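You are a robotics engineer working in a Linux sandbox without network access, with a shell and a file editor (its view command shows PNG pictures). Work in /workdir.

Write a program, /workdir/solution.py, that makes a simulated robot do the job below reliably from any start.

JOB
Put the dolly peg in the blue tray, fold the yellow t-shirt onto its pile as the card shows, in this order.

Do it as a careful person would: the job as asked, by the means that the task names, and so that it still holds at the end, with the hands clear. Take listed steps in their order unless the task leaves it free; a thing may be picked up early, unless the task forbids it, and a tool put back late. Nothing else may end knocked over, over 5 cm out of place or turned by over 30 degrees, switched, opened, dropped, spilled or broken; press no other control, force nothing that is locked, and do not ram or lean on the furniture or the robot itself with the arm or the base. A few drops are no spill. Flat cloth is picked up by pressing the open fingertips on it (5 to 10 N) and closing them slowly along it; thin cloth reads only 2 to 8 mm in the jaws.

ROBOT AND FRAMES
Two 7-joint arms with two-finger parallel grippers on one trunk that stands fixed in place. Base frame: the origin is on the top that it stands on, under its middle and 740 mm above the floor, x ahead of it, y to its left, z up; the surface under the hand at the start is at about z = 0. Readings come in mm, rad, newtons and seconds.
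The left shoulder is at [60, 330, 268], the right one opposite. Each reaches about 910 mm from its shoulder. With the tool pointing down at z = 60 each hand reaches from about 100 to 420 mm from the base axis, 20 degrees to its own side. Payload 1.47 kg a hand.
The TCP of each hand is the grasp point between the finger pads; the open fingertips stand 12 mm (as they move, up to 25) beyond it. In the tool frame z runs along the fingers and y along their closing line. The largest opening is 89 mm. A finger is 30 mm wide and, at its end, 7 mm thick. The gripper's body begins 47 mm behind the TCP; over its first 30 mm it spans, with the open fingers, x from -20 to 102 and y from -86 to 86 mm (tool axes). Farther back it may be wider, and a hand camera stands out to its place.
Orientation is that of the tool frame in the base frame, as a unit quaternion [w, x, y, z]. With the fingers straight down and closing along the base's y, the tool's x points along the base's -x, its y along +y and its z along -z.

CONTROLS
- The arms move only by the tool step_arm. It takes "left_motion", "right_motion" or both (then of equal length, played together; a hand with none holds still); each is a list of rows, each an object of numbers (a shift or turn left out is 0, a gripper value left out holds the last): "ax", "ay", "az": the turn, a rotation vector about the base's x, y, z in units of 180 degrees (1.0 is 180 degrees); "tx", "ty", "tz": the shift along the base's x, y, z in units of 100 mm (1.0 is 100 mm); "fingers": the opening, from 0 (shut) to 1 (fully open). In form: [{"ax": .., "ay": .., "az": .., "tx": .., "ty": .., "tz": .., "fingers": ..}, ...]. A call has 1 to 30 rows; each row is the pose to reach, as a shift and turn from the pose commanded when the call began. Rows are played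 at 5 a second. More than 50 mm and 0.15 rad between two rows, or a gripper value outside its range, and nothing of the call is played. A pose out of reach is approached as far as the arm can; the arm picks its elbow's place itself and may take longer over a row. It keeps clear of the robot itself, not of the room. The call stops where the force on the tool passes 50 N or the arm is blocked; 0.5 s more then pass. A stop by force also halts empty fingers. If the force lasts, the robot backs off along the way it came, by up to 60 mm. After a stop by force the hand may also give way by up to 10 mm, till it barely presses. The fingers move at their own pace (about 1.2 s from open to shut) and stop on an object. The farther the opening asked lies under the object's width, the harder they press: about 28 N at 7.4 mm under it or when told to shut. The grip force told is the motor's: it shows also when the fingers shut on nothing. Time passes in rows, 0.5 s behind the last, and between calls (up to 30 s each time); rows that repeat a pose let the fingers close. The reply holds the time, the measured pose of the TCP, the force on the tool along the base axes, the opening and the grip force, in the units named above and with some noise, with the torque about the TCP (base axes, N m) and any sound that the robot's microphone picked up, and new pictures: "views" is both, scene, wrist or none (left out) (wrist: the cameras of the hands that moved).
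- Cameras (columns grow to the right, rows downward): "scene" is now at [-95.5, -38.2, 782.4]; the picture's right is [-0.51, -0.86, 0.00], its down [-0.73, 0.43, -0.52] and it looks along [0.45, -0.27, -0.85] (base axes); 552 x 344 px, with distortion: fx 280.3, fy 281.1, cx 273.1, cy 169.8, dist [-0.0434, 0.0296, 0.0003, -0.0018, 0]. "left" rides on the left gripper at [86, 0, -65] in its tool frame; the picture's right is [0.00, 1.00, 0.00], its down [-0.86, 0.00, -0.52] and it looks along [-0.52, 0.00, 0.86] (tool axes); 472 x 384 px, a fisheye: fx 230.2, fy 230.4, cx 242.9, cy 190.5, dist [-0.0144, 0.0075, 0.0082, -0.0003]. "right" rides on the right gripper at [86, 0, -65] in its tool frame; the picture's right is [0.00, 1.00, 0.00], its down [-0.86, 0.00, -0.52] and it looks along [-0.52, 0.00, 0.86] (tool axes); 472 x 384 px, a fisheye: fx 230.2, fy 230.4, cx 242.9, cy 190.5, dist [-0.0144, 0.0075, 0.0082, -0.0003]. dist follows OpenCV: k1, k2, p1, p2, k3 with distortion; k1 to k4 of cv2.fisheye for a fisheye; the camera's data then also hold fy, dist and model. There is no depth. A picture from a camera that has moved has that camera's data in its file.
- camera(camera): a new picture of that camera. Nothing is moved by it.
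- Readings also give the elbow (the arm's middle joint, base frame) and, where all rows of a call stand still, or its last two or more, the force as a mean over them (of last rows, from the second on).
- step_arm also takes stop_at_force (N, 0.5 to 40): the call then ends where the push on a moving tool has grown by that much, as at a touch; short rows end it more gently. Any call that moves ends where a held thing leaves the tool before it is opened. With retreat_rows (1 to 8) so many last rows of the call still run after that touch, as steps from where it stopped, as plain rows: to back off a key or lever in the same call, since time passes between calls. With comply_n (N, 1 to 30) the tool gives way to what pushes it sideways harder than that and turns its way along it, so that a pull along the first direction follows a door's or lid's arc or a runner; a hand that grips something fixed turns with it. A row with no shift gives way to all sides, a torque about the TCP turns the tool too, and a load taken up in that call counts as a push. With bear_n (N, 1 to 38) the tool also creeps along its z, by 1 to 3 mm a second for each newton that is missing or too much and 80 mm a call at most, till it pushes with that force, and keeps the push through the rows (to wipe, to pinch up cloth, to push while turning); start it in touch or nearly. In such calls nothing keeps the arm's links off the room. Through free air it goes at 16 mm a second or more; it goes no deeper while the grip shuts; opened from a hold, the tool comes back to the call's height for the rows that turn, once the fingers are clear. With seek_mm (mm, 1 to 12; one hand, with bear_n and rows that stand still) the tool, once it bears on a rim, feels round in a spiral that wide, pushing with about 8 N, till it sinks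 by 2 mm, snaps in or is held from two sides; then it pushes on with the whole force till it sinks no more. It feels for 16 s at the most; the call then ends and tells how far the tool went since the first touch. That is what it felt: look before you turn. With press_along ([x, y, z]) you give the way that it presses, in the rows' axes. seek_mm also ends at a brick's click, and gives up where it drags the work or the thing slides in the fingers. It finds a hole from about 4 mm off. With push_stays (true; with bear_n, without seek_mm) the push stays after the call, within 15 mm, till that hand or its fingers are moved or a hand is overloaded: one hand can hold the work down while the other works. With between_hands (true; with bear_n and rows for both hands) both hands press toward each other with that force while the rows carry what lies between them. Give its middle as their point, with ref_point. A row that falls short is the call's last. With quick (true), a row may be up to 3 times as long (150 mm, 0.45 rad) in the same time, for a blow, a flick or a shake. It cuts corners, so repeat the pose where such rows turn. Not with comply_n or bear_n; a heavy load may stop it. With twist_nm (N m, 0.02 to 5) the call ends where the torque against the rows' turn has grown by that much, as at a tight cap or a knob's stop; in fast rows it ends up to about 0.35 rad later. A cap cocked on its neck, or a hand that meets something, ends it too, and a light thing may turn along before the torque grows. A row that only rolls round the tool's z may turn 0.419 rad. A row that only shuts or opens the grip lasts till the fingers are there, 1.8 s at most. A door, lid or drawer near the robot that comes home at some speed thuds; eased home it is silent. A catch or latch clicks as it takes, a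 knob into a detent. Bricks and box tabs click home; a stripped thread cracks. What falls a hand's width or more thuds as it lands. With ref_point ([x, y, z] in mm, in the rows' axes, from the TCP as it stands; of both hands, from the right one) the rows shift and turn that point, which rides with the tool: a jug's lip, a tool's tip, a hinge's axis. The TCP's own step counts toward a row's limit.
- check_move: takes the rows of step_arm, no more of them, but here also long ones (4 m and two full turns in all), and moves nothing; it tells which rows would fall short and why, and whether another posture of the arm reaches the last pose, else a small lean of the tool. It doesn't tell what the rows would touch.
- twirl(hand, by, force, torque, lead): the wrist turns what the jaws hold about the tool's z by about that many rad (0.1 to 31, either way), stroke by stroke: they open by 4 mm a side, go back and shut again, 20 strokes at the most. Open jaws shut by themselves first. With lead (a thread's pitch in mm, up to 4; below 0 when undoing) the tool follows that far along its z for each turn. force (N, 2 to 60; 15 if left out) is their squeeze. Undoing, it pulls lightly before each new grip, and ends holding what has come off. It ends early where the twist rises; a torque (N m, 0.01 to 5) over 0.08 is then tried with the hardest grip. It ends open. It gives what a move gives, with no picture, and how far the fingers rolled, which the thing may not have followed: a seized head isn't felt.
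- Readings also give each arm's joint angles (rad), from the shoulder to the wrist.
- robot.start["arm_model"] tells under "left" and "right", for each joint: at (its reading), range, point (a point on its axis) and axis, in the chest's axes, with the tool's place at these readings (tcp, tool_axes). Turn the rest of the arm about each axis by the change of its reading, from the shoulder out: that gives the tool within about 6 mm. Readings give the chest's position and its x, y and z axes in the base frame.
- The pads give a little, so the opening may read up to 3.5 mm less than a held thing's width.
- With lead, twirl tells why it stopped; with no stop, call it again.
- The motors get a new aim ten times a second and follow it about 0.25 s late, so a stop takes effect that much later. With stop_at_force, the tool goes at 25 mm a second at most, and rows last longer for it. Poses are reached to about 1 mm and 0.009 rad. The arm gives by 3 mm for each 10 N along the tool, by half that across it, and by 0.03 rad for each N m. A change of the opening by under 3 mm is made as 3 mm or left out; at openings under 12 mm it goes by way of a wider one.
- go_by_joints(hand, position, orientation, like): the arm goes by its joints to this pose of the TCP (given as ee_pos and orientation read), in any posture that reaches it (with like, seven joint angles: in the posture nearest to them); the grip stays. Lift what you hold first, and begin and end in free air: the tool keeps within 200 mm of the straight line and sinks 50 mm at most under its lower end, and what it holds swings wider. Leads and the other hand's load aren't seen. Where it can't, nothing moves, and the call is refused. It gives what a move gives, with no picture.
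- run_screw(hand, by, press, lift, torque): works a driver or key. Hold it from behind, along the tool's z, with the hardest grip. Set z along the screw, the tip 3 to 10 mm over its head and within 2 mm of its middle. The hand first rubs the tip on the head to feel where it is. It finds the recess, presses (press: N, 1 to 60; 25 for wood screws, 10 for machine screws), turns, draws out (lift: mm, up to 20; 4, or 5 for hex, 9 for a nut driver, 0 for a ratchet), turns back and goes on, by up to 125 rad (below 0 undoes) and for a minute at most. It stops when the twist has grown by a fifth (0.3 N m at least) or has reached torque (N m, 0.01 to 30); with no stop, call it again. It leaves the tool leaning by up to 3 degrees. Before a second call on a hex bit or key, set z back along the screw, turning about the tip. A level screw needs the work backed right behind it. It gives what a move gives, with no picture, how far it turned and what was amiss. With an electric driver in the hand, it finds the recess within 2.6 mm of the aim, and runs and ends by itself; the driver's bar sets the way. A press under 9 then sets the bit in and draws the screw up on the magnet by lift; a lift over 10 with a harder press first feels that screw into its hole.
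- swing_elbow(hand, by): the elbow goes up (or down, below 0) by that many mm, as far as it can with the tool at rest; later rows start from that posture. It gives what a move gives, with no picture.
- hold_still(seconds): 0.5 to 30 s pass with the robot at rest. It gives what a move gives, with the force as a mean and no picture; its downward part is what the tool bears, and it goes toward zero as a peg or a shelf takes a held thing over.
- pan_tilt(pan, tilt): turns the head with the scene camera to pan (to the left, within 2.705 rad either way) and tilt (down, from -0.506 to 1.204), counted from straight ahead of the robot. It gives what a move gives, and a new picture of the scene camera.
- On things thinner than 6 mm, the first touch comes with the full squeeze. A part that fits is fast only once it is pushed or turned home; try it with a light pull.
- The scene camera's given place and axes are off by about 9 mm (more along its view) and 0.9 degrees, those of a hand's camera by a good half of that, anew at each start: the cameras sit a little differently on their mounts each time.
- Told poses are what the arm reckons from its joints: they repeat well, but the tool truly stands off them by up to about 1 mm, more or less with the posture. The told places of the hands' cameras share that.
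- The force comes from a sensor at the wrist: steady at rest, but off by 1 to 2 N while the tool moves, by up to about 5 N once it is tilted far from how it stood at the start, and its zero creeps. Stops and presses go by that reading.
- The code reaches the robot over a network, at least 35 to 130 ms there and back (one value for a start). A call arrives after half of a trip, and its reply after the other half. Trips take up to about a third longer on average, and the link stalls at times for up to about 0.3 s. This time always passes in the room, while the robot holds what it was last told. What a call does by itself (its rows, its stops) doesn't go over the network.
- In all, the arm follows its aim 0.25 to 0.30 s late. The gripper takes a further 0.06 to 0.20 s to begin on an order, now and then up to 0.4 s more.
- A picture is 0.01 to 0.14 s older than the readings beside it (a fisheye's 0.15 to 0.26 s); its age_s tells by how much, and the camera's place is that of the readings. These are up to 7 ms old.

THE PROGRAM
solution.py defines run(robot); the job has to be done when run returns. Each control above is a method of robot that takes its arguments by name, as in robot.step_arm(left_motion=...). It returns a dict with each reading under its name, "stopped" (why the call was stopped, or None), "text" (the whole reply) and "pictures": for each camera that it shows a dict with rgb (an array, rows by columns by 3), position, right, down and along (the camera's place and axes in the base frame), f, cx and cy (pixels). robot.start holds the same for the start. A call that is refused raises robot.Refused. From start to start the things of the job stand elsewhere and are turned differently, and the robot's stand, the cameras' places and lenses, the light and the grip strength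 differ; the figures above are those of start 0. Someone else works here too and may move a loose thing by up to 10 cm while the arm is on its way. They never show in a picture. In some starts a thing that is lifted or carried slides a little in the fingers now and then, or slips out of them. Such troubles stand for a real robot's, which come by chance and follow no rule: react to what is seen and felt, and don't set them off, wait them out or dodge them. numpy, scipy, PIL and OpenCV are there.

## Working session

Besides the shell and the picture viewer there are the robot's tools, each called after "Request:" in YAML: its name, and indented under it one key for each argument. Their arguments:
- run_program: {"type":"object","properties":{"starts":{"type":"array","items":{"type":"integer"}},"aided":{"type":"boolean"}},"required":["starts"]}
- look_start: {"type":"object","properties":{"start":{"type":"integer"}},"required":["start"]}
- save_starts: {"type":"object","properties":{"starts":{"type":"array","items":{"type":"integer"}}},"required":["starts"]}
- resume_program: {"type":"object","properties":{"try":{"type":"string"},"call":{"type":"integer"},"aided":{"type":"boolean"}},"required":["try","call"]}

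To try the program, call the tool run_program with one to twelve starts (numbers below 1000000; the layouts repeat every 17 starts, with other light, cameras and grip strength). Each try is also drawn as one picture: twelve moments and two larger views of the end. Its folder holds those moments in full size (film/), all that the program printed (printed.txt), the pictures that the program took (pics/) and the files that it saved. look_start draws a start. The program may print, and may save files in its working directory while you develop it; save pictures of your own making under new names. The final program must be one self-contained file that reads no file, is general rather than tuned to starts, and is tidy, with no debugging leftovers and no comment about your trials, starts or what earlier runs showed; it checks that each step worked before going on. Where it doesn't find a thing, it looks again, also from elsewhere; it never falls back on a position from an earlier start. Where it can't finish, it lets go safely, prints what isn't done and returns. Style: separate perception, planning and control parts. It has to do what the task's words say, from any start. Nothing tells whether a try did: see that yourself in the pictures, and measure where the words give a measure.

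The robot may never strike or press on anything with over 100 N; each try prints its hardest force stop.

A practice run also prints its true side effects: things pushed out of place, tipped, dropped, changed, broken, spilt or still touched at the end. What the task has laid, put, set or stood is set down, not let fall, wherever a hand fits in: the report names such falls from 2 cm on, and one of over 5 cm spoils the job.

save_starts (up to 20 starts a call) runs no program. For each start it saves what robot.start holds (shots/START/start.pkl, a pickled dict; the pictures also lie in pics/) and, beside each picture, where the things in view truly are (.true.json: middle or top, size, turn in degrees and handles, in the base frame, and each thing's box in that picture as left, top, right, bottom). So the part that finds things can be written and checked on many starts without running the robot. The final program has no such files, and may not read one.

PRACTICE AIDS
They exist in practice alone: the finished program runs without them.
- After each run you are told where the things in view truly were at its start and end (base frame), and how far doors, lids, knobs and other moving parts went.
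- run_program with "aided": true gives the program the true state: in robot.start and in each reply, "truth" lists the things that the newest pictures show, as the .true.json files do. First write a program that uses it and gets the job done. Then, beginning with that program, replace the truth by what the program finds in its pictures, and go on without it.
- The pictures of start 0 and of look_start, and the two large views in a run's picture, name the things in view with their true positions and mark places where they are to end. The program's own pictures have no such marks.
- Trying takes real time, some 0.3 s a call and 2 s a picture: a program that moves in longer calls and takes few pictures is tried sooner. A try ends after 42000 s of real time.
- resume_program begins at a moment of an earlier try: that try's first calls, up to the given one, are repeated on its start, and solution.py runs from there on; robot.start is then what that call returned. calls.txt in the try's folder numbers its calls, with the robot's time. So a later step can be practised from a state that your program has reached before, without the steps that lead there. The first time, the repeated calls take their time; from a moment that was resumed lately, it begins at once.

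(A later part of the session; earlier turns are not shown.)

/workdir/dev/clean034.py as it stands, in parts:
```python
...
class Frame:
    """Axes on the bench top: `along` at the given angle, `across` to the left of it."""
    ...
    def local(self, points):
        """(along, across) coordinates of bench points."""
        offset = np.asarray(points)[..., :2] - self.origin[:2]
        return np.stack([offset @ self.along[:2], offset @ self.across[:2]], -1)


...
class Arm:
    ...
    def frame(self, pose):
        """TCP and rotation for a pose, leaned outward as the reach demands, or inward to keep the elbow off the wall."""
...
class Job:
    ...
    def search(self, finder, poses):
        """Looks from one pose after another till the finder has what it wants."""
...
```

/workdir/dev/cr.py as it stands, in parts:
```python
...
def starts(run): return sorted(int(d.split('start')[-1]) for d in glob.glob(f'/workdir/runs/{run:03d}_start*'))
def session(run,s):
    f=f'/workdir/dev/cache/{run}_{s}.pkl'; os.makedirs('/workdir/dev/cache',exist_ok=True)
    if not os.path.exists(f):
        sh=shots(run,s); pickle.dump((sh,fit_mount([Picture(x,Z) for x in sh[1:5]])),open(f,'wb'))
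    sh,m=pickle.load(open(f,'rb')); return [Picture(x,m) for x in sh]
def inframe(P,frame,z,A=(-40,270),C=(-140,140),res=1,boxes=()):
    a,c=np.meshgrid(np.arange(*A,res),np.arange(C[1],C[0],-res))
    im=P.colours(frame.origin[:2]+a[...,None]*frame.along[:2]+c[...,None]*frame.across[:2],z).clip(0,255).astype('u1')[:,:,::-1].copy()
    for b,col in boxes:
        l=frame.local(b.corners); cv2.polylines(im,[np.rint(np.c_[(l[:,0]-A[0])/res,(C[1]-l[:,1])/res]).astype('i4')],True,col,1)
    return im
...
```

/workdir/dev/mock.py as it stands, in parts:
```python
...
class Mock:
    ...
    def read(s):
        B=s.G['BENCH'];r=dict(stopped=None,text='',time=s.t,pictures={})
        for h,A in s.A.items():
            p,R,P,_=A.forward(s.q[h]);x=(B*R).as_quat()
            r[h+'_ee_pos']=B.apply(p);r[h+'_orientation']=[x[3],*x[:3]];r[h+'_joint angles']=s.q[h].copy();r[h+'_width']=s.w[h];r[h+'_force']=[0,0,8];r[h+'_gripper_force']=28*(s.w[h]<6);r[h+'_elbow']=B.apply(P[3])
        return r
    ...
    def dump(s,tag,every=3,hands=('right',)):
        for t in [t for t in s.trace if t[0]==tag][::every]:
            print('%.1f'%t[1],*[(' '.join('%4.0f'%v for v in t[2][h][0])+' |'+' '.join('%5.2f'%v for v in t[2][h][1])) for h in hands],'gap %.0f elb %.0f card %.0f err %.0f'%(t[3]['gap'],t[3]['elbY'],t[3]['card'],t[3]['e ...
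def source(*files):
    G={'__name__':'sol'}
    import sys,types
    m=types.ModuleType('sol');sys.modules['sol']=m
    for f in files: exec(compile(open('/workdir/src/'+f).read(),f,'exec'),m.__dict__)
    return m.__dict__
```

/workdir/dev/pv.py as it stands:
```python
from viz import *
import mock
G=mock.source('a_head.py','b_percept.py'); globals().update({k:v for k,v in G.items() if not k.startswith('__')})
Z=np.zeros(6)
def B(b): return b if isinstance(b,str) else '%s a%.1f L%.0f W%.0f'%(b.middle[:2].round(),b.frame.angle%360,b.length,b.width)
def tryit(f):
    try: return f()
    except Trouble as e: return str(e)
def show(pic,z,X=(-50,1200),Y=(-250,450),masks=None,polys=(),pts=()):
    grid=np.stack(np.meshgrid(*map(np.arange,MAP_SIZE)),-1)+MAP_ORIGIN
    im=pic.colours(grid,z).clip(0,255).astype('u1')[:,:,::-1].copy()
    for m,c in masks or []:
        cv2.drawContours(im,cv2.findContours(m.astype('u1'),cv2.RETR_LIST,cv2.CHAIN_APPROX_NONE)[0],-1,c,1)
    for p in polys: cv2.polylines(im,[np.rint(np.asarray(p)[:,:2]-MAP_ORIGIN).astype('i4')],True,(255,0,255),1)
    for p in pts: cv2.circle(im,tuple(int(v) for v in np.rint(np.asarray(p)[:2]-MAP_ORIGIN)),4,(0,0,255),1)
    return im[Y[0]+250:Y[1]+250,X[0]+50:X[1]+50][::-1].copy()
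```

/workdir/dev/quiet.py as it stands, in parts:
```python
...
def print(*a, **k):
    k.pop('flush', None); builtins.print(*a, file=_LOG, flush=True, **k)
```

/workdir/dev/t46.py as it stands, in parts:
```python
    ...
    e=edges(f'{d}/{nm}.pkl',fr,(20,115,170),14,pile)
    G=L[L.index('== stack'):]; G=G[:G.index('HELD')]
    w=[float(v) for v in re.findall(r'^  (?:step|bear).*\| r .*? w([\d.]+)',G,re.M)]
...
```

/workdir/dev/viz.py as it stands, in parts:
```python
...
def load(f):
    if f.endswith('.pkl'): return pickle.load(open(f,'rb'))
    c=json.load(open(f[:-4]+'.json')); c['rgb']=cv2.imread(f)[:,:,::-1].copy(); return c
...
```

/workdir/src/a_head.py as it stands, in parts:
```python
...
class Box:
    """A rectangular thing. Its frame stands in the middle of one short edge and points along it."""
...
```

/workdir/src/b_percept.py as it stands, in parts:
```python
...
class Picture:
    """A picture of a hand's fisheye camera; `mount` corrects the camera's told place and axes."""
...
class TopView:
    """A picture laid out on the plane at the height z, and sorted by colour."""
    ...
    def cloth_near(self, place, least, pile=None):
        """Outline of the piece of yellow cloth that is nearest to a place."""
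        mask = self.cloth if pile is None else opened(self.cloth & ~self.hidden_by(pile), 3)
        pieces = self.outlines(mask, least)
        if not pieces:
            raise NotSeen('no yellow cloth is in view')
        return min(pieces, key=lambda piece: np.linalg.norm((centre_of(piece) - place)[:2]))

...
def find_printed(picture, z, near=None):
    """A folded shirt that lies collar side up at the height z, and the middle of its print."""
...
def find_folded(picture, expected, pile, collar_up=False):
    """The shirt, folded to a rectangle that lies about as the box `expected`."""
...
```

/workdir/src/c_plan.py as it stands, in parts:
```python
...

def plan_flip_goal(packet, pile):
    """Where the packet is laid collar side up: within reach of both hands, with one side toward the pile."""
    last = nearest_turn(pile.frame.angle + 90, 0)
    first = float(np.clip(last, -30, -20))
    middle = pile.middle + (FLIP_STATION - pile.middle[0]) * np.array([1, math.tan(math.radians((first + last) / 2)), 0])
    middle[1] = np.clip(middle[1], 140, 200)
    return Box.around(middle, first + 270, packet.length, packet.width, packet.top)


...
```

```bash
cd /workdir/dev; cat e18.py; cat dbg.py; cat p29.py; cat p28.py | head -80
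```

```text
WATCH.update(stack=['right'])
VAR = {}
_run0 = run
_TRAYS = {0: [206, 18], 1: [348, -30], 2: [211, -72], 3: [297, 28], 4: [212, -28], 5: [205, -67], 6: [202, -37], 7: [266, 59], 8: [236, -4], 9: [198, -33], 10: [242, -54], 11: [181, -54], 12: [217, 12], 13: [236, 24], 14: [222, -54], 15: [212, -24], 16: [200, -55]}
_PICK = {4: 1, 5: 2, 8: 3, 9: 0, 10: 1, 11: 2, 12: 3, 13: 0, 15: 1, 2: 2, 6: 3, 14: 0}
_g0 = plan_stack_goal
def plan_stack_goal(*a):
    g = _g0(*a); log('    goal', fmt(g), 'pile', fmt(a[1])); return g
def run(robot):
    tray = [t for t in robot.start.get('truth') or [] if t['name'] == 'blue tray']
    lay = min(_TRAYS, key=lambda k: np.linalg.norm(np.array(_TRAYS[k]) - tray[0]['centre'][:2])) if tray else -1
    n = _PICK.get(lay, 0); v = VAR.get(n, {}); log('variant', n, v, 'layout', lay)
    globals().update(v)
    try:
        _run0(robot)
    except Exception: log(traceback.format_exc()); raise


# ---------------------------------------------------------------- development aids
import builtins, pickle, time, functools, traceback
np.set_printoptions(precision=1, suppress=True, linewidth=200)
_LOG = open('log.txt', 'w'); _T0 = time.time(); _N = [0, 0]
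def log(*a):
    builtins.print(*a, file=_LOG, flush=True)
_KNOWN = ('time', 'left_', 'right_', 'chest', 'head pan', 'left joints', 'right joints', 'truth')
def fmt(x):
    if isinstance(x, Frame): return 'F(%.0f,%.0f a%.1f)' % (*x.origin[:2], x.angle)
    if isinstance(x, Folded): return fmt(Box(x.frame, x.length, x.width, x.top)) + ' flank %.0f' % x.flank
    if isinstance(x, Box): return 'Box(%s mid %s L%.0f W%.0f top%.0f)' % (fmt(x.frame), x.middle[:2].round(), x.length, x.width, x.top)
    if isinstance(x, HalfFolded): return 'Half(%s corner %s tip %s)' % (fmt(x.frame), x.frame.local(x.hem_corner).round(), x.frame.local(x.sleeve_tip).round())
    if isinstance(x, tuple): return ' '.join(map(fmt, x))
    if hasattr(x, 'frame'): return '%s %s' % (fmt(x.frame), {k: round(float(v)) for k, v in vars(x).items() if np.isscalar(v)})
    return str(x)
def note(rig, tag):
    r = rig.reading; _N[1] += 1
    log(tag, '#%d t=%.1f real=%.0f' % (_N[1], r['time'], time.time() - _T0), ' | '.join('%s %s F%s w%.1f q7=%.2f eY%.0f' % (h[0], rig.tip(h).round().astype(int), np.round(r[h + '_force']).astype(int), r[h + '_width'], r[h + '_joint angles'][6], to_bench(r[h + '_elbow'])[1]) for h in HANDS))
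    if 'bear' in tag: log('       torque', *['%s %s tilt %.1f z %.1f' % (h[0], (100 * tool_frame(r, h)[1].inv().apply(to_bench(r[h + '_wrist_torque']))).round(), math.degrees(math.asin(tool_frame(r, h)[1].apply([0, 1, 0])[2])), rig.tip(h)[2]) for h in HANDS])
    for line in r['text'].split('\n'):
        if line.strip() and not line.startswith(_KNOWN): log('     >', line[:300])
_call0 = Rig._call
def _call1(self, control, **a):
    try:
        _call0(self, control, **a)
    except Trouble as e:
        log('    TROUBLE', repr(e)); raise
    finally:
        if 'seconds' in a: _N[1] += 1
        else: note(self, '  ' + ('bear' if 'bear_n' in a else 'jump' if 'like' in a else 'step'))
Rig._call = _call1
def save(rig, cam, name, mount=None):
    r = rig.robot.camera(camera=cam); _N[0] += 1; _N[1] += 1
    f = '%02d_%s' % (_N[0], name)
    pickle.dump(dict(r['pictures'][cam], mount=mount, truth=r.get('truth'), reading={k: v for k, v in r.items() if k not in ('pictures', 'truth')}), open(f + '.pkl', 'wb'))
    log('    pic', f, '#%d' % _N[1])
    for t in r.get('truth') or []:
        if t['name'] == 'yellow t-shirt' and _STAGE[0] not in ('calibrate', 'stow_peg'):
            log('      truth', to_bench(t['own_corners'] + [t['neck']]).round().astype(int).tolist(), 'top', t['top_z'])
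    return r['pictures'][cam]
_STAGE = ['']; _JOB = []
def _photo(self, hand='right'):
    self._call(self.robot.hold_still, seconds=0.5)
    return save(self, hand, _STAGE[0], _JOB[0].mount)
Rig.photograph = _photo
def _traced(name):
    f = globals()[name]
    def g(*a, **k):
        try: out = f(*a, **k)
        except Exception as e:
            log('   ', name, 'FAILED', repr(e)); raise
        log('   ', name, '->', fmt(out * [1, 1, 1, 57, 57, 57] if name == 'fit_mount' else out)); return out
    globals()[name] = g
for _n in [n for n in globals() if n.startswith('find_')] + ['fit_mount', 'height_of', 'plan_workspace', 'cloth_shift']: _traced(_n)
def _staged(name):
    f = getattr(Job, name)
    def g(self, *a, **k):
        _JOB[:] = [self]; _STAGE[0] = name; log('==', name, *map(fmt, a)); return f(self, *a, **k)
    setattr(Job, name, g)
for _n in ('calibrate', 'stow_peg', 'turn_over', 'fold_side', 'fold_hem', 'flip', 'stack', 'see_spread', 'see_half_folded', 'see_strip', 'see_packet', 'see_flipped', 'see_stacked'): _staged(_n)
_take0 = Job.take
def _take1(self, stroke):
    r = _take0(self, stroke); log('    HELD', _STAGE[0], {h: self.rig.width(h) for h in stroke.grips}); return r
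Job.take = _take1
_move0 = Rig.move
WATCH = {}
def _move1(self, paths, *a, **k):
    _move0(self, paths, *a, **k)
    for cam in WATCH.get(_STAGE[0], ()): save(self, cam, _STAGE[0] + '_' + cam, _JOB[0].mount)
Rig.move = _move1
from p20 import *
rep('c_plan.py','HEM_SLACK = -5 ','HEM_SLACK = -8 ')
rep('c_plan.py','HEM_DRIFT = 7 ','HEM_DRIFT = 6 ')
rep('c_plan.py',"""    brink: np.ndarray = None    # for a pinch astride a thick edge: the way from the cloth to the bare bench
""","""    brink: np.ndarray = None    # for a pinch astride a thick edge: the way from the cloth to the bare bench
    anchored: bool = False      # in such a pinch the inner fingertip stays in place, so that no layer is dragged
""")
rep('c_plan.py',"""    inward: np.ndarray = None   # which way a pinch is shifted to take more cloth
""","""    inward: np.ndarray = None   # which way a pinch is shifted to take more cloth
    back: np.ndarray = None     # which way the hand's way must then be shifted, if at all
""")
rep('c_plan.py',"(span + width) / 2 - 8 -","(span + width) / 2 - 11 -")
rep('c_plan.py',"dict.fromkeys(HANDS, 1.2), -frame.across)","dict.fromkeys(HANDS, 1.2), -frame.across, frame.across)")
rep('c_plan.py',"grip.moved(4 * UP, brink=heading(first))","grip.moved(4 * UP, brink=heading(first), anchored=True)")
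rep('c_plan.py',"""    return Stroke({'right': grip}, legs, {'right': sweep_off(lay[-1], near.along, 36, 37, 12)}, {'right': 5.6}, -heading(first))""",
"""    release = {'right': sweep_off(lay[-1], near.along, 36, 37, 12)}
    return Stroke({'right': grip}, legs, release, {'right': 5.6}, -heading(first), -near.along)""")
rep('d_control.py',"""    def _closing_row(self, hand, brink, step, gap):""","""    def _closing_row(self, hand, pose, step, gap):""")
rep('d_control.py',"""        tcp, rotation = self._astride(hand, brink, step, gap)
        farther""","""        tcp, rotation = self._astride(hand, pose.brink, step, gap)
        if pose.anchored:
            tcp = tcp - pose.brink * (self.width(hand) - gap) / 2
        farther""")
rep('d_control.py',"self._closing_row(hand, pose.brink, steps","self._closing_row(hand, pose, steps")
rep('e_job.py',"""    def take(self, stroke):
""","""    def take(self, stroke):
        \"\"\"Pinches the cloth, again and deeper where too little is held. Tells how much deeper, for each hand.\"\"\"
""")
rep('e_job.py',"""            raise Missed('the cloth could not be pinched')
""","""            raise Missed('the cloth could not be pinched')
        return {hand: grip.gap - stroke.grips[hand].gap for hand, grip in grips.items()}
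""")
rep('e_job.py',"""        if stroke.grips:
            self.take(stroke)
        for leg in stroke.legs:
            self.rig.move(leg)
        if stroke.release:
            self.rig.move(stroke.release)
            if 'left' in stroke.release:
                self.rig.travel('left', PARKED)
""","""        deeper = self.take(stroke) if stroke.grips else {}
        for leg in (*stroke.legs, stroke.release):
            if stroke.back is not None:
                leg = {hand: [pose.moved(deeper[hand] * stroke.back) for pose in path] for hand, path in leg.items()}
            self.rig.move(leg)
        if 'left' in stroke.release:
            self.rig.travel('left', PARKED)
""")
rep('e_job.py',"find_shirt(picture, self.pile.width / 2 + 2)","find_shirt(picture, self.fold_line)")
rep('e_job.py',"""        half, goal = self.pile.width / 2 + 2, plan_workspace(self.tray)
        self.perform(plan_turn_over(shirt, goal, half))
        return Box(goal, shirt.length, 2 * half, 6)
""","""        goal = plan_workspace(self.tray)
        self.perform(plan_turn_over(shirt, goal, self.fold_line))
        return Box(goal, shirt.length, 2 * self.fold_line, 6)
""")
rep('e_job.py',"width = self.pile.width + 4","width = 2 * self.fold_line + 6")
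rep('e_job.py',"""    def picture(self):""","""    @property
    def fold_line(self):
        \"\"\"How far from its middle the shirt is folded: inside the pile's edge, as the folds loosen when it is carried.\"\"\"
        return self.pile.width / 2 - 4

    def picture(self):""")
from p20 import *
rep('a_head.py','''    top: float = 0.0

    @property
    def middle''','''    top: float = 0.0

    @classmethod
    def around(cls, middle, angle, length, width, top):
        return cls(Frame(middle - length / 2 * heading(angle), angle), length, width, top)

    @property
    def middle''')
rep('a_head.py','''    width: float
    shoulder: float      # how far''','''    span: float          # from one sleeve's tip to the other
    shoulder: float      # how far''')
rep('a_head.py','''    frame: Frame
    length: float
    hem_corner''','''    frame: Frame
    length: float
    hem_corner''')
rep('b_percept.py','return Box(Frame(np.array([x, y, 0]) - max(sides) / 2 * heading(angle), angle), max(sides), min(sides), top)','return Box.around(np.array([x, y, 0]), angle, max(sides), min(sides), top)')
rep('b_percept.py','''    return Shirt(body.frame, body.length, body.width, end_station(body.frame, outline, 1, fold_line, fold_line + 24))''',
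'''    shoulder = end_station(body.frame, outline, 1, fold_line, fold_line + 24)
    return Shirt(body.frame, body.length, np.ptp(body.frame.local(outline)[:, 1]), shoulder)''')
rep('d_control.py','P.ff * farther','0.8 * farther')
rep('e_job.py','> P.moved:','> MOVED:')
rep('e_job.py','''OVERVIEWS = [''','''MOVED = 35        # cloth that has shifted by this much since it was looked at has been moved
EDGE_SLACK = 25   # how far the folded shirt may end off the pile's edges
OVERVIEWS = [''')
rep('e_job.py','if offset > 25:','if offset > EDGE_SLACK:')
rep('e_job.py','self.tray = self.pile = self.last_picture = None','self.tray = self.pile = self.spread = self.last_picture = None')
rep('e_job.py','''        half, goal = self.pile.width / 2 + 2, plan_workspace(self.tray)
''','''        self.spread = shirt
        half, goal = self.pile.width / 2 + 2, plan_workspace(self.tray)
''')
rep('e_job.py','plan_side(shirt, width)','plan_side(shirt, width, self.spread.span)')
rep('e_job.py','''        lift = plan_hem_lift(strip, self.shoulders)
        self.perform(lift)
        collar = min(strip.length, strip.frame.local(lift.legs[-1]['left'][-1].tip)[0] + strip.length - 52)
        length = self.pile.length + P.cl
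''','''        lift, collar = plan_hem_lift(strip, self.shoulders)
        length = self.pile.length + 1
        self.perform(lift)
''')
cut('e_job.py','    def see_pile','    def see_spread','''    def see_pile(self, near=None):
        """Measures the pile where it was last seen; if it isn't there, searches the bench for it."""
        if near is not None:
            with suppress(NotSeen):
                return self.measure_pile(near, (130, 0))
        near = self.search(lambda picture: find_printed(picture, 35, near)[0], OVERVIEWS[1:] + OVERVIEWS[:1]).middle
        with suppress(NotSeen):
            return self.measure_pile(near, (130, 0))
        return self.measure_pile(near, (90, -30))

''')
```

```bash
cd /workdir/runs; ls 030_start*/ | head -50 | tr '\n' ' '; echo; for d in 028_* 029_* 030_*; do echo -n "$d: "; grep -h "HELD flip" $d/log.txt | tr -d '\n'; grep -h "HELD stack" $d/log.txt | tr -d '\n'; echo; done; sed -n '/== flip/,/== see_flipped/p' $(ls -d 030_* | head -1)/log.txt | cut -c1-220
```

```text
030_start50/: 01_calibrate.pkl 02_calibrate.pkl 03_calibrate.pkl 04_calibrate.pkl 05_calibrate.pkl 06_stow_peg.pkl 07_stow_peg.pkl 08_stow_peg.pkl 09_stow_peg.pkl 10_stow_peg.pkl 11_stow_peg.pkl 12_stow_peg.pkl 13_stow_peg.pkl 14_see_spread.pkl 15_turn_over.pkl 16_see_half_folded.pkl 17_fold_side.pkl 18_see_strip.pkl 19_fold_hem.pkl 20_see_packet.pkl 21_flip.pkl 22_see_flipped.pkl 23_see_flipped.pkl 24_see_flipped.pkl 25_stack.pkl 26_stack_right.pkl 27_stack_right.pkl 28_stack_right.pkl 29_stack_right.pkl 30_stack_right.pkl 31_stack_right.pkl 32_see_stacked.pkl 33_see_stacked.pkl calls.txt film.png log.txt printed.txt solution.py  030_start51/: 01_calibrate.pkl 02_calibrate.pkl 03_calibrate.pkl 04_calibrate.pkl 05_calibrate.pkl 06_stow_peg.pkl 07_stow_peg.pkl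 08_stow_peg.pkl 09_stow_peg.pkl 
028_start21:     HELD flip {'left': 7.1, 'right': 7.7}    HELD stack {'right': 6.8}
028_start22:     HELD flip {'left': 8.2, 'right': 7.5}    HELD stack {'right': 6.8}
028_start25:     HELD flip {'left': 7.2, 'right': 8.4}    HELD stack {'right': 8.7}
028_start31:     HELD flip {'left': 6.8, 'right': 7.2}    HELD stack {'right': 6.8}
028_start33:     HELD flip {'left': 8.1, 'right': 7.2}    HELD stack {'right': 6.7}
028_start34:     HELD flip {'left': 7.7, 'right': 6.8}    HELD stack {'right': 7.1}
028_start35:     HELD flip {'left': 7.2, 'right': 7.2}    HELD stack {'right': 6.8}
028_start36:     HELD flip {'left': 6.9, 'right': 7.3}    HELD stack {'right': 6.9}
028_start37:     HELD flip {'left': 8.4, 'right': 7.6}    HELD stack {'right': 6.8}
028_start40:     HELD flip {'left': 8.4, 'right': 7.2}    HELD stack {'right': 6.9}
028_start41:     HELD flip {'left': 8.4, 'right': 7.6}    HELD stack {'right': 6.7}
028_start44:     HELD flip {'left': 6.7, 'right': 9.2}    HELD stack {'right': 7.3}
029_start38:     HELD flip {'left': 7.6, 'right': 7.6}    HELD stack {'right': 6.5}
029_start39:     HELD flip {'left': 7.6, 'right': 7.6}    HELD stack {'right': 7.2}
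029_start42:     HELD flip {'left': 7.1, 'right': 8.8}    HELD stack {'right': 6.8}
029_start43:     HELD flip {'left': 8.1, 'right': 6.9}    HELD stack {'right': 6.0}
029_start45:     HELD flip {'left': 7.3, 'right': 6.8}    HELD stack {'right': 5.9}
029_start46:     HELD flip {'left': 7.6, 'right': 7.3}    HELD stack {'right': 6.3}
029_start47:     HELD flip {'left': 8.8, 'right': 8.4}    HELD stack {'right': 6.0}
029_start48:     HELD flip {'left': 8.0, 'right': 6.6}    HELD stack {'right': 8.0}
029_start49:     HELD flip {'left': 7.2, 'right': 6.8}    HELD stack {'right': 6.1}
029_start53:     HELD flip {'left': 7.1, 'right': 6.7}    HELD stack {'right': 6.3}
029_start57:     HELD flip {'left': 7.7, 'right': 7.2}    HELD stack {'right': 9.6}
029_start61:     HELD flip {'left': 7.5, 'right': 7.3}    HELD stack {'right': 8.3}
030_start50:     HELD flip {'left': 7.6, 'right': 6.9}    HELD stack {'right': 6.4}
030_start51:     HELD flip {'left': 7.5, 'right': 6.7}    HELD stack {'right': 7.5}
030_start52:     HELD flip {'left': 7.2, 'right': 7.5}    HELD stack {'right': 7.2}
030_start54:     HELD flip {'left': 7.0, 'right': 6.7}    HELD stack {'right': 7.0}
030_start55: 
030_start56:     HELD flip {'left': 7.5, 'right': 8.1}    HELD stack {'right': 7.2}
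030_start58:     HELD flip {'left': 8.9, 'right': 6.5}    HELD stack {'right': 6.8}
030_start59:     HELD flip {'left': 9.0, 'right': 8.0}    HELD stack {'right': 6.7}
030_start60:     HELD flip {'left': 9.3, 'right': 6.8}    HELD stack {'right': 6.8}
030_start65:     HELD flip {'left': 7.8, 'right': 7.0}    HELD stack {'right': 6.7}
030_start74:     HELD flip {'left': 6.8, 'right': 8.0}    HELD stack {'right': 7.6}
030_start78:     HELD flip {'left': 8.4, 'right': 6.8}    HELD stack {'right': 7.2}
== flip Box(F(377,145 a-14.7) mid [483. 118.] L218 W182 top14) flank 92
  jump #131 t=194.0 real=2391 l [200 480 250] F[0 0 0] w17.7 q7=-0.48 eY285 | r [379  74 120] F[0 0 0] w88.8 q7=2.90 eY-218
  jump #132 t=196.8 real=2398 l [414 207 122] F[0 0 0] w17.7 q7=1.17 eY277 | r [379  74 120] F[0 0 0] w88.8 q7=2.90 eY-218
    pic 21_flip #134
      truth [[579, 78, 5], [594, 136, 5], [460, 71, 14], [511, 192, 16], [582, 111, 2]] top 38.0
    cloth_shift -> 5.730000019073486
  step #135 t=199.6 real=2427 l [414 207  16] F[ 0 -1  1] w50.8 q7=1.09 eY279 | r [379  75  13] F[0 0 0] w50.8 q7=2.99 eY-182
  bear #136 t=200.9 real=2483 l [415 206   7] F[-1  0  3] w50.8 q7=1.09 eY279 | r [379  75   6] F[0 0 4] w50.8 q7=3.00 eY-175
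       torque l [1. 8. 3.] tilt 4.3 z 7.3 r [13. -3.  1.] tilt -3.1 z 6.2
  bear #137 t=202.0 real=2540 l [415 206   6] F[-1 -1  5] w51.3 q7=1.08 eY279 | r [380  75   5] F[-1 -1  6] w51.3 q7=3.01 eY-173
       torque l [-9.  5.  5.] tilt 4.5 z 6.4 r [18. -3.  4.] tilt -3.3 z 4.8
  step #138 t=203.3 real=2619 l [417 207   8] F[ 0 -2  6] w41.6 q7=1.08 eY279 | r [380  76   6] F[ 1 -2  7] w42.1 q7=3.01 eY-175
  step #139 t=204.6 real=2700 l [417 206   9] F[ 0 -2  6] w32.4 q7=1.09 eY279 | r [380  76   7] F[ 2 -2  7] w32.9 q7=3.00 eY-175
  step #140 t=206.1 real=2789 l [417 207  10] F[ 0 -2  7] w23.7 q7=1.08 eY279 | r [381  76   8] F[ 2 -1  8] w23.7 q7=3.00 eY-177
  step #141 t=207.1 real=2858 l [418 206  10] F[ 0 -2  8] w15.2 q7=1.08 eY279 | r [380  76   9] F[0 0 8] w15.6 q7=3.00 eY-177
  step #142 t=208.9 real=2977 l [418 207  10] F[ 1 -2  9] w8.1 q7=1.09 eY279 | r [379  77   8] F[ 0 -1 12] w7.6 q7=2.99 eY-177
  step #143 t=210.0 real=3035 l [409 207  27] F[-2 -1  0] w7.6 q7=1.11 eY279 | r [379  71  27] F[1 1 0] w6.9 q7=2.97 eY-190
    HELD flip {'left': 7.6, 'right': 6.9}
  step #144 t=211.4 real=3102 l [454 197 132] F[-1 -1  0] w7.6 q7=1.25 eY274 | r [418  64 131] F[0 0 0] w6.9 q7=2.85 eY-230
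  step #145 t=212.7 real=3157 l [481 189 216] F[-1 -1 -1] w7.6 q7=1.31 eY274 | r [447  56 215] F[1 1 0] w6.9 q7=2.87 eY-252
  step #146 t=214.3 real=3217 l [462 157 218] F[0 0 0] w7.6 q7=1.79 eY255 | r [494  30 216] F[0 0 0] w6.9 q7=2.31 eY-264
  step #147 t=215.9 real=3274 l [449 112 219] F[0 0 0] w7.6 q7=2.28 eY232 | r [534  15 216] F[0 0 0] w6.9 q7=1.76 eY-274
  step #148 t=217.4 real=3329 l [440  58 217] F[ 0 -1  0] w7.6 q7=2.78 eY204 | r [569  11 212] F[0 1 0] w6.4 q7=1.25 eY-282
  step #149 t=218.9 real=3384 l [473 149 136] F[ 0 -1  0] w7.6 q7=2.65 eY226 | r [603 104 132] F[-1  0  1] w6.4 q7=1.18 eY-145
  step #150 t=220.5 real=3449 l [507 242  67] F[ 0 -1  0] w7.6 q7=2.48 eY272 | r [636 195  64] F[0 0 0] w6.4 q7=1.15 eY-15
  step #151 t=221.9 real=3525 l [530 308  27] F[ 0 -1  0] w7.6 q7=2.38 eY312 | r [660 260  24] F[-1  0  0] w6.4 q7=1.19 eY39
  step #152 t=223.2 real=3585 l [534 317  33] F[0 0 0] w34.5 q7=2.39 eY315 | r [663 270  29] F[0 0 0] w33.6 q7=1.20 eY42
  step #153 t=224.4 real=3626 l [543 341  35] F[ 0 -1  0] w34.5 q7=2.38 eY329 | r [673 295  31] F[0 0 0] w33.6 q7=1.23 eY50
  step #154 t=226.1 real=3640 l [537 325 112] F[0 0 0] w34.5 q7=2.45 eY320 | r [666 278 109] F[0 0 1] w33.6 q7=1.22 eY32
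  jump #155 t=230.3 real=3651 l [200 480 250] F[0 0 0] w34.5 q7=-0.48 eY283 | r [666 277 108] F[0 0 0] w33.6 q7=1.22 eY33
== see_flipped Box(F(602,303 a250.0) mid [565. 200.] L218 W182 top14)
```

```bash
cd /workdir/dev; export PYTHONPATH=.:$PYTHONPATH; cat > t54.py <<'E'
from pv import *
import re,pickle,glob,ast
rows=[]
for d in sorted(glob.glob('/workdir/runs/02[89]_*')+glob.glob('/workdir/runs/030_*')):
    L=open(d+'/log.txt').read()
    try:
        seg=L[L.index('== flip'):]
        m=re.search(r'== flip Box\(F\((-?\d+),(-?\d+) a(-?[\d.]+)\).*L(\d+) W(\d+)',seg); x,y,a,Ln,W=map(float,m.groups()); f0=Frame(np.array([x,y,0]),a)
        t0=np.array(ast.literal_eval(re.search(r'truth (\[\[.*\]\])',seg).group(1)),float)
        held=ast.literal_eval(re.search(r'HELD flip (\{.*\})',seg).group(1))
        tl=re.findall(r'torque l .* tilt (-?[\d.]+) z (-?[\d.]+) r .* tilt (-?[\d.]+) z (-?[\d.]+)',seg[:seg.index('HELD flip')])[-1]
        m=re.search(r'== see_flipped Box\(F\((-?\d+),(-?\d+) a(-?[\d.]+)\)',seg); x,y,a=map(float,m.groups()); g=Frame(np.array([x,y,0]),a)
        s2=seg[seg.index('== stack'):]
        t1=np.array(ast.literal_eval(re.search(r'truth (\[\[.*\]\])',s2).group(1)),float)
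        s3=s2[s2.index('== see_stacked'):]
        m=re.search(r'== see_stacked Box\(F\((-?\d+),(-?\d+) a(-?[\d.]+)\)',s3); x,y,a=map(float,m.groups()); p=Frame(np.array([x,y,0]),a)
        t2=np.array(ast.literal_eval(re.findall(r'truth (\[\[.*\]\])',s3)[-1]),float)
    except Exception as e: print(d,repr(e)); continue
    l0=f0.local(t0)*[1,-1]; l1=g.local(t1); l2=p.local(t2)
    sh=lambda l:((l[0,1]+l[1,1])/2-l[4,1])
    r=[W,held['left'],held['right'],float(tl[1]),float(tl[3]),sh(l0),sh(l1),sh(l2),l0[0,1]-l0[1,1],l1[0,1]-l1[1,1],l2[0,1]-l2[1,1],l0[4,1],l1[4,1],l2[4,1],l1[0,0]-l1[1,0],l0[0,0]-l0[1,0]]
    rows.append(r); print(d[-11:],' '.join('%6.1f'%v for v in r))
names='W hl hr zl zr sh0 sh1 sh2 d0 d1 d2 n0 n1 n2 sk1 sk0'.split()
R=np.array(rows); print(' '*11,' '.join('%6s'%n for n in names)); print('mean       ',' '.join('%6.1f'%v for v in R.mean(0))); print('std        ',' '.join('%6.1f'%v for v in R.std(0)))
for nm,v in (('sh1-sh0',R[:,6]-R[:,5]),('sh1',R[:,6]),('sh2-sh1',R[:,7]-R[:,6]),('sh2',R[:,7]),('d2',R[:,10])):
    print('%-11s'%nm,' '.join('%6.2f'%np.corrcoef(v,R[:,k])[0,1] for k in range(R.shape[1])),'| mean %.1f std %.1f'%(v.mean(),v.std()))
E
python t54.py
```

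```text
028_start21  182.0    7.1    7.7    7.8    5.5  -19.5   -4.0  -32.5   45.8  103.9  146.0   -0.3   -0.1    8.5    4.8  -19.3
028_start22  184.0    8.2    7.5    6.1    5.2   -2.0   10.7   -2.9   53.6  103.6  124.8   -4.6   -6.1   -0.5    7.0    3.4
028_start25  179.0    7.2    8.4    5.4    7.0  -22.0   -1.2  -26.4   52.0   71.3  122.1   10.2    7.7    9.7    6.0  -15.1
028_start31  186.0    6.8    7.2    5.5    5.2   10.5   27.3   18.6   55.6  126.3  137.3  -16.2  -12.6   -3.6   13.6   -2.0
028_start33  183.0    8.1    7.2    5.9    4.9   11.0   17.6    1.4   42.3   94.4  111.1  -14.6   -5.5    3.1    5.0    3.4
028_start34  180.0    7.7    6.8    6.2    6.8    3.5   26.8    8.0   56.0  113.6  130.5    2.6    0.1    2.8    6.5    4.7
028_start35  177.0    7.2    7.2    5.2    4.9    1.4    8.2   -2.2   30.8  100.6  107.8   -0.8   10.7    4.3   10.2   -0.6
028_start36  184.0    6.9    7.3    6.4    6.2  -26.0   -9.8  -35.7   62.5   79.1  137.4    9.5   -2.2   11.1    1.0  -11.5
028_start37  187.0    8.4    7.6    5.1    5.9    1.5    4.1  -17.2   38.6   78.3   95.8   -5.5   11.0    3.2    7.7   -4.6
028_start40  189.0    8.4    7.2    5.6    6.2    4.5    5.4   -5.3   80.4  121.8  140.1  -14.0   -2.9    6.4    1.4   -2.6
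028_start41  178.0    8.4    7.6    5.2    6.7   14.6   44.8   16.6   38.2   93.0  107.3  -12.9  -28.7  -21.1   13.0    3.7
028_start44  181.0    6.7    9.2    5.8    5.6  -19.2  -12.0  -16.6   61.0  112.1  122.9   15.3   25.5   27.6    2.2   -1.5
029_start38  184.0    7.6    7.6    5.2    5.7   12.6   28.2   19.7   55.0  111.1  125.0  -17.4  -16.6   -5.4   12.8    2.9
029_start39  184.0    7.6    7.6    4.7    4.9    8.0   17.4    9.0   35.5   99.4  117.0  -11.6   -5.9   -2.9    4.2   -9.4
029_start42  188.0    7.1    8.8    6.2    5.5   -0.3   -6.7  -22.6   65.7  116.2  140.9   -9.9    7.6    8.2    3.5   -4.0
029_start43  188.0    8.1    6.9    5.4    4.7    6.1   24.6   13.3   51.5  110.0  129.1  -19.2  -10.4  -13.2    3.6   -7.2
029_start45  188.0    7.3    6.8    5.3    4.7   12.5   20.5   21.0   48.1  101.2  120.7  -13.9  -10.3  -13.5    0.4   -5.1
029_start46  187.0    7.6    7.3    5.5    5.5    8.5   29.8   18.8   61.3  114.2  137.4  -16.5  -14.9  -17.2   12.7   -7.1
029_start47  192.0    8.8    8.4    5.6    6.8    2.8   19.2    9.8   61.6  111.2  120.1  -20.2  -22.9  -24.5    8.6   -2.8
029_start48  180.0    8.0    6.6    5.8    5.1    6.5   50.1   39.7   48.9  144.5  161.4  -13.1  -15.1   -8.5    8.1    3.6
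029_start49  170.0    7.2    6.8    5.7    5.2   22.7   40.9   28.9   14.8   66.8   91.4  -16.9  -14.2  -13.8   -6.8    2.6
029_start53  182.0    7.1    6.7    5.7    4.6   -1.3   -1.8  -10.1   48.5   91.2   97.4  -10.9    6.3   -1.1   13.6    0.2
029_start57  188.0    7.7    7.2    5.6    5.1   -0.7   18.4    0.6   53.3   99.8  126.7  -13.9  -20.4    9.9    5.2   -3.4
029_start61  184.0    7.5    7.3    6.3    4.8   -4.6   -6.2   -5.7   60.6  110.4  111.7  -14.8    6.1   14.9    3.2   -4.8
030_start50  182.0    7.6    6.9    6.4    4.8    2.7    7.3    2.2   59.9   94.7  106.4  -19.1  -16.4  -21.8   14.5    0.2
030_start51  185.0    7.5    6.7    6.3    6.0   -4.7   18.8    8.1   59.2  121.6  145.8   -9.0  -14.9    2.6   17.8   -2.5
030_start52  186.0    7.2    7.5    4.9    3.8    0.3    9.2   -0.4   51.4  108.5  122.2  -16.3   -1.7   -3.7   -0.1   -7.4
030_start54  173.0    7.0    6.7    5.9    6.4   -4.5   19.6    1.9   44.4  107.9  108.8  -17.7  -17.4   -6.8    1.2   -8.6
/workdir/runs/030_start55 ValueError('substring not found')
030_start56  175.0    7.5    8.1    7.2    5.1   -9.6   -2.4   -5.7   24.5   74.9   89.1    2.0   22.4    6.0   10.0    0.1
030_start58  187.0    8.9    6.5    6.5    5.3    5.0   18.4    4.5   59.2  117.5  149.4  -17.3  -20.1   -4.2    4.1   -0.2
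030_start59  178.0    9.0    8.0    5.7    4.5   -4.0   23.1    6.0   52.1  108.3  142.7  -17.9  -25.1  -11.8   17.0   -3.1
030_start60  184.0    9.3    6.8    5.2    5.4  -11.1   19.1    3.7   40.2  101.7  123.3  -10.2  -28.5   -1.5   19.0  -14.5
030_start65  184.0    7.8    7.0    7.7    5.2    1.7   10.5   -5.3   52.7  109.4  119.0  -20.8  -20.7    2.4    8.1   -3.0
030_start74  178.0    6.8    8.0    5.0    4.3    4.5   -0.3   -8.0   43.3   94.5  106.3  -13.8    5.3   -1.1    8.2   -6.7
030_start78  178.0    8.4    6.8    5.9    4.5   -1.8    8.7   -5.1   38.5   83.4  103.9  -11.3  -19.6   -3.9   16.5    6.6
                 W     hl     hr     zl     zr    sh0    sh1    sh2     d0     d1     d2     n0     n1     n2    sk1    sk0
mean         182.7    7.7    7.4    5.8    5.4    0.3   13.9    0.9   49.9  102.8  122.3  -10.3   -7.2   -1.7    7.5   -3.3
std            4.8    0.7    0.6    0.7    0.8   10.4   15.0   16.2   12.4   16.2   17.3    9.1   13.6   11.0    5.8    5.9
sh1-sh0      -0.20   0.33  -0.29  -0.06   0.34   0.01   0.72   0.50  -0.12   0.25   0.42  -0.03  -0.58  -0.35   0.24  -0.01 | mean 13.6 std 10.6
sh1          -0.12   0.36  -0.46  -0.31   0.09   0.70   1.00   0.90  -0.24   0.30   0.18  -0.52  -0.69  -0.68   0.14   0.38 | mean 13.9 std 15.0
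sh2-sh1       0.12  -0.16  -0.05  -0.16  -0.51   0.31  -0.05   0.39   0.06   0.25  -0.19  -0.28   0.20  -0.08  -0.01   0.29 | mean -13.0 std 7.1
sh2          -0.05   0.26  -0.45  -0.35  -0.14   0.78   0.90   1.00  -0.20   0.39   0.09  -0.60  -0.55  -0.66   0.13   0.48 | mean 0.9 std 16.2
d2            0.45   0.14  -0.04   0.16   0.15  -0.16   0.18   0.09   0.63   0.74   1.00  -0.01  -0.26   0.08   0.04  -0.21 | mean 122.3 std 17.3
```

```bash
cd /workdir/dev; grep -n -i "pat\b\|def pat\|_pat\|tidy\|nudge" e*.py p*.py old0*/*.py | cut -c1-200 | head -20; for i in 15 16 17 19; do echo "--- e$i"; head -c 1500 e$i.py; done; ls -la --time-style=full-iso ../runs/0{29,30,31,33,34}_*/calls.txt | awk '{print $7,$9}' | awk 'NR%6==1'
```

```text
e14.py:12:def _pat(job, along, across, depth, slide):
e14.py:27:            if n in (0, 2, 4, 7, 8, 9, 10, 14): _pat(_JOB[0], 105, 58, 14, 10 * (n % 2 == 0))
e14.py:28:            else: _pat(_JOB[0], 125, -45, 15, -12)
e5.py:8:    def run_path(way):
e5.py:22:        run_path({'right': [lean('right', p[:3], p[3]) for p in pts]})
e5.py:25:    run_path({'left': [lean('left', p[:3], p[3]) for p in [(600, 300, 100, 180), (470, 340, 220, 190), (330, 420, 340, 260), (310, 130, 100, 270), (310, 20, 100, 270), (310, 250, 100, 180), (
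pics.py:4:pat=sys.argv[2] if len(sys.argv)>2 else ''
pics.py:7:f=[x for x in sorted(glob.glob(d+'/pics/*.png')) if '/000_' not in x and any(p in x.split('/')[-1] for p in pat.split(','))]
--- e15
WATCH.update(stack=['right'], fold_hem=['right'])
C2 = dict(ca=16, cg=44, cl=1)
S1, S3 = dict(sa=0.50), dict(sa=0.56)
B2 = dict(bl=0, br=38)
VAR = {0: dict(), 2: dict(C2, **S3), 4: dict(B2, **C2), 5: dict(S1), 6: dict(C2), 7: dict(B2), 8: dict(B2, **C2, **S1), 9: dict(S3),
       10: dict(C2, **S3), 13: dict(B2, **S3), 14: dict(C2), 16: dict(B2)}
_run0 = run
def run(robot):
    n = start_id(robot); v = VAR.get(n, {}); log('variant', n, v)
    for k, x in v.items(): setattr(P, k, x)
    try:
        _run0(robot)
    except Exception: log(traceback.format_exc()); raise
--- e16
WATCH.update(stack=['right'])
G2 = dict(sg=29, so=30, sw=36)
VAR = {0: dict(), 1: dict(G2), 2: dict(cy=1), 3: dict(G2, cy=1), 6: {}, 7: {}, 10: {}, 14: {}, 16: {}}
_run0 = run
_g0 = plan_stack_goal
def plan_stack_goal(*a):
    g = _g0(*a); log('    goal', fmt(g), 'pile', fmt(a[1])); return g
def run(robot):
    n = int(robot.start['pictures']['right']['rgb'].sum()) % 4; v = VAR.get(n, {}); log('variant', n, v)
    for k, x in v.items(): setattr(P, k, x)
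    try:
        _run0(robot)
    except Exception: log(traceback.format_exc()); raise
--- e17
WATCH.update(stack=['right'])
VAR = {0: dict(HEM_DRIFT=1), 1: dict(STILL=1, STACK_GATHER=25, STACK_SHORT=23, HEM_DRIFT=6), 2: dict(STILL=1, HEM_DRIFT=6), 3: dict(STILL=0.7, STACK_GATHER=27, STACK_SHORT=25, HEM_DRIFT=3)}
_run0 = run
_TRAYS = {0: [206, 18], 1: [348, -30], 2: [211, -72], 3: [297, 28], 4: [212, -28], 5: [205, -67], 6: [202, -37], 7: [266, 59], 8: [236, -4], 9: [198, -33], 10: [242, -54], 11: [181, -54], 12: [217, 12], 13: [236, 24], 14: [222, -54], 15: [212, -24], 16: [200, -55]}
_PICK = {4: 1, 5: 2, 8: 3, 9: 0, 10: 1, 11: 2, 12: 3, 13: 0, 15: 1, 2: 2, 6: 3, 14: 0}
STILL = 0
_cr0 = Rig._closing_row
def _cr1(self, hand, brink, step, gap):
    tcp, rotation, gap = _cr0(self, hand, brink, step, gap)
    if _STAGE[0] == 'stack': tcp = tcp - STILL * brink * (self.width(hand) - gap) / 2
    return tcp, rotation, gap
Rig._closing_row = _cr1
_g0 = plan_stack_goal
def plan_stack_goal(*a):
    g = _g0(*a); log('    goal', fmt(g), 'pile', fmt(a[1])); return g
def run(robot):
    tray = [t for t in robot.start.get('truth') or [] if t['name'] == 'blue tray']
    lay = min(_TRAYS, key=lambda k: np.linalg.norm(np.array(_TRAYS[k]) - tray[0]['centre'][:2])) if tray else -1
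    n = _PICK.get(lay, 0); v = VAR.get(n, {}); log('variant', n, v, 'layout', lay)
    globals().update(v)
    try:
        _run0(robot)
    except Exception: log(traceback.format_exc()); raise
--- e19
import glob, json, os
WATCH.update(fold_hem=['right', 'left'], flip=['right', 'left'])
def run(robot):
  try:
    job = Job(robot); rig = job.rig; _JOB[:] = [job]; _STAGE[0] = 'fold_hem'
    note(rig, 'start'); log(os.getcwd(), os.listdir('.'))
    try:
        from PIL import Image
        fs = sorted(glob.glob('pics/*_right.json'))[2:6]
        if len(fs) == 4:
            job.mount = fit_mount([Picture(dict(json.load(open(f)), rgb=np.array(Image.open(f[:-4] + 'png').convert('RGB'))), np.zeros(6)) for f in fs])
    except Exception: log(traceback.format_exc())
    save(rig, 'right', 'start_right'); save(rig, 'left', 'start_left'); save(rig, 'scene', 'start_scene')
    if max(map(rig.width, HANDS)) > 10:
        rig._play({hand: [rig._sunk(hand, depth, 0) for depth in (1.1, 1.3, 1.5)] for hand in HANDS if rig.width(hand) > 10})
        deeper = {'left': 6, 'right': 0}
    else:
        deeper = {'left': 0, 'right': 5}
    l, r = (rig.tip(h) - deeper[h] * heading(-14) for h in HANDS)
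    r = r - 1.5 * heading(76)
    angle = bearing(l - r) - 90
    strip = Box(Frame(Frame((l + r) / 2, angle).point(-15.5), angle), 443, np.linalg.norm((l - r)[:2]) + 36, 6)
    log('strip', fmt(strip))
    job.pile = Box(Frame(np.array([951., 207, 0]), -102.9), 219, 180, 40)
    lift, collar = plan_hem_lift(strip, job.shoulders)
    rig.move({hand: [grip.moved(24 * UP + deeper[hand] * strip.frame.along, gap=None)] for hand, grip in lift.grips.items()})
    rig.move(lift.legs[0])
    job.perform(00:00:00.000000000 ../runs/029_start38/calls.txt
00:00:00.000000000 ../runs/029_start47/calls.txt
00:00:00.000000000 ../runs/030_start50/calls.txt
00:00:00.000000000 ../runs/030_start58/calls.txt
00:00:00.000000000 ../runs/031_start62/calls.txt
00:00:00.000000000 ../runs/031_start69/calls.txt
00:00:00.000000000 ../runs/033_start103/calls.txt
00:00:00.000000000 ../runs/033_start85/calls.txt
00:00:00.000000000 ../runs/034_start101/calls.txt
00:00:00.000000000 ../runs/034_start120/calls.txt
```

```bash
cd /workdir/dev; export PYTHONPATH=.:$PYTHONPATH; cat > t55.py <<'E'
from cr import *
import mock,ast
GG=mock.source("a_head.py","b_percept.py","c_plan.py")
def dbgpics(d):
    out={}
    fs=sorted(glob.glob(d+'/*.pkl'))
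    def get(n,k=-1):
        x=pickle.load(open([f for f in fs if n in f][k],'rb')); return Picture(x,x['mount'])
    return get('see_strip'),get('see_packet'),get('see_flipped',-2),get('see_flipped'),get('see_stacked')
def edges(P,box,sts,pile=None,near=None):
    v=TopView(P,box.top); a,c=box.frame.local(v.cloth_near(box.middle,20000,pile)).T
    return np.array([(c[np.abs(a-x)<5].min(),c[np.abs(a-x)<5].max()) for x in sts])
D={}
items=[(d[-11:],lambda d=d:dbgpics(d)) for d in sorted(glob.glob('/workdir/runs/02[89]_*')+glob.glob('/workdir/runs/030_*'))]
items+=[('034_start%d'%s,lambda s=s:[session(34,s)[k] for k in (-10,-8,-5,-4,-1)]) for s in starts(34)]
for name,g in items:
    try:
        ps,pp,ppile,pf,pe=g()
        pile,mark=find_printed(ppile,37,np.array([950.,150,0]))
        st=find_folded(ps,Box(Frame(np.array([330.,165,0]),-14),447,184,6),pile)
        pk=find_folded(pp,Box(Frame(np.array([390.,140,0]),st.frame.angle),219,178,14),pile)
        f=find_folded(pf,GG["plan_flip_goal"](pk,pile),pile,collar_up=True)
    except Exception as e: print(name,repr(e)); continue
    D[name]=dict(st=st,pk=pk,f=f,pile=pile,ps=ps,pp=pp,pf=pf,pe=pe)
ims={k:[] for k in 'spfe'}
rows=[]
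for name,d in D.items():
    st,pk,f,pile=d['st'],d['pk'],d['f'],d['pile']
    es=edges(d['ps'],st,(20,220,370),pile); ep=edges(d['pp'],pk,(15,110,175),pile); ef=edges(d['pf'],f,(20,120,170),pile)
    rows.append([f.bulge,st.width,*np.ptp(es,axis=1),pk.length,pk.width,*np.ptp(ep,axis=1),(pk.frame.angle-st.frame.angle+180)%360-180,f.length,*np.ptp(ef,axis=1)])
    print(name,' '.join('%5.0f'%v for v in rows[-1]))
    d['im']=dict(s=inframe(d['ps'],st.frame,6,A=(-20,470),C=(-115,115)),p=inframe(d['pp'],pk.frame,14,A=(-20,250),C=(-125,125)),f=inframe(d['pf'],f.frame,14,A=(-20,250),C=(-125,125)),e=inframe(d['pe'],pile.frame,52,A=(-25,245),C=(-125,125)))
R=np.array(rows); names='bulge sW s20 s220 s370 pL pW p15 p110 p175 da fL f20 f120 f170'.split()
print(' '*11,' '.join('%5s'%n for n in names)); print('mean       ',' '.join('%5.0f'%v for v in R.mean(0)));print('std        ',' '.join('%5.1f'%v for v in R.std(0)))
for k in (0,14): print('%-11s'%names[k],' '.join('%5.2f'%np.corrcoef(R[:,k],R[:,j])[0,1] for j in range(R.shape[1])))
pickle.dump({n:(d['im'],r) for (n,d),r in zip(D.items(),rows)},open('cache/t55.pkl','wb'))
E
python t55.py
```

```text
030_start55 IndexError('list index out of range')
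028_start21     3   172   172   176   175   222   182   186   182   173     3   226   184   187   185
028_start22    16   173   169   175   170   219   184   188   182   177     1   224   180   191   200
028_start25     6   165   167   165   161   224   179   176   177   176     4   224   165   172   170
028_start31    24   172   171   174   167   218   186   182   185   178    -1   233   172   192   194
028_start33    10   169   163   172   166   220   183   180   176   180    -1   228   174   179   186
028_start34    11   169   174   171   169   226   180   180   179   178     2   227   170   177   188
028_start35    16   168   164   170   169   223   177   177   177   170     1   228   168   180   183
028_start36    11   172   171   175   168   222   184   186   179   178     4   231   175   185   192
028_start37     5   171   164   174   173   220   187   182   184   187     0   217   175   178   176
028_start40    20   166   170   169   162   230   189   180   192   185     5   238   175   187   194
028_start41    11   166   164   167   164   222   178   178   175   171     0   218   171   180   189
028_start44    16   170   170   170   171   221   181   179   177   179     4   227   173   184   194
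029_start38    14   169   170   171   166   225   184   180   184   178    -0   223   174   185   186
029_start39    16   171   166   173   167   219   184   181   182   179     0   230   172   187   186
029_start42     1   170   174   173   164   217   188   187   184   180    -1   221   181   180   189
029_start43    17   170   171   172   165   222   188   182   183   187    -1   228   179   194   196
029_start45    25   166   167   167   160   220   188   176   185   193     0   224   174   195   202
029_start46    13   169   168   171   164   222   187   183   185   183     0   223   175   188   182
029_start47    16   173   176   175   166   218   192   187   186   192    -2   225   178   192   193
029_start48    29   167   167   169   162   223   180   177   179   174    -2   238   170   189   202
029_start49    18   153   154   155   151   220   170   166   172   163     1   229   158   176   174
029_start53     8   172   172   176   166   220   182   185   180   172    -0   226   178   180   184
029_start57    16   171   166   174   170   218   188   180   186   187    -2   230   176   188   192
029_start61    15   171   172   174   162   220   184   185   180   178    -2   233   176   185   191
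030_start50    13   167   171   168   158   218   182   179   180   177    -2   230   171   180   186
030_start51    17   167   167   170   165   216   185   176   180   181    -2   232   175   189   197
030_start52     7   168   164   170   165   218   186   182   180   181    -3   230   174   179   179
030_start54    14   159   158   160   153   217   173   168   170   172    -1   234   164   176   177
030_start56    14   158   156   160   158   225   175   178   176   167    -1   229   166   175   182
030_start58    20   168   164   169   166   218   187   182   183   185    -2   230   175   192   197
030_start59    16   165   163   168   158   219   178   175   173   174    -3   224   176   188   193
030_start60    16   167   159   170   167   221   184   183   180   179    -0   228   175   187   190
030_start65    12   166   167   169   160   217   184   182   177   180    -3   225   175   185   187
030_start74    14   162   167   163   159   219   178   170   175   177    -1   225   163   174   181
030_start78    -0   167   164   170   164   217   178   177   173   168    -0   229   175   172   174
034_start93    21   169   169   173   165   219   187   186   181   185    -1   230   175   194   195
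034_start94    27   158   158   160   159   219   180   169   176   177    -1   223   164   190   201
034_start96    12   165   164   166   167   221   184   179   184   181     0   218   170   178   180
034_start97    39   155   161   157   147   226   175   166   175   176     1   239   162   195   208
034_start99     9   165   166   167   164   215   179   177   177   171     1   224   172   179   182
034_start101     7   166   162   166   169   220   181   186   177   174     1   226   173   178   180
034_start102    33   156   156   158   154   230   165   170   160   158     2   230   161   189   196
034_start106    21   164   165   166   164   219   180   178   176   173     2   224   167   186   189
034_start107     6   162   169   164   158   223   182   179   178   175    -1   237   174   178   174
034_start108    13   161   157   163   158   221   181   172   180   179    -1   227   170   182   182
034_start112    12   158   157   160   159   222   172   168   174   160     2   228   167   174   180
034_start120    25   163   170   163   156   221   183   177   183   179    -3   231   173   193   206
            bulge    sW   s20  s220  s370    pL    pW   p15  p110  p175    da    fL   f20  f120  f170
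mean           15   166   166   168   163   221   182   179   179   177    -0   228   172   184   188
std           7.8   4.9   5.3   5.4   5.6   3.2   5.3   5.6   5.2   7.1   1.9   4.9   5.3   6.6   8.9
bulge        1.00 -0.39 -0.21 -0.39 -0.46  0.31 -0.19 -0.42 -0.13  0.01 -0.08  0.41 -0.43  0.69  0.76
f170         0.76  0.10  0.22  0.09 -0.07  0.10  0.23  0.04  0.19  0.32 -0.15  0.25  0.15  0.86  1.00
```

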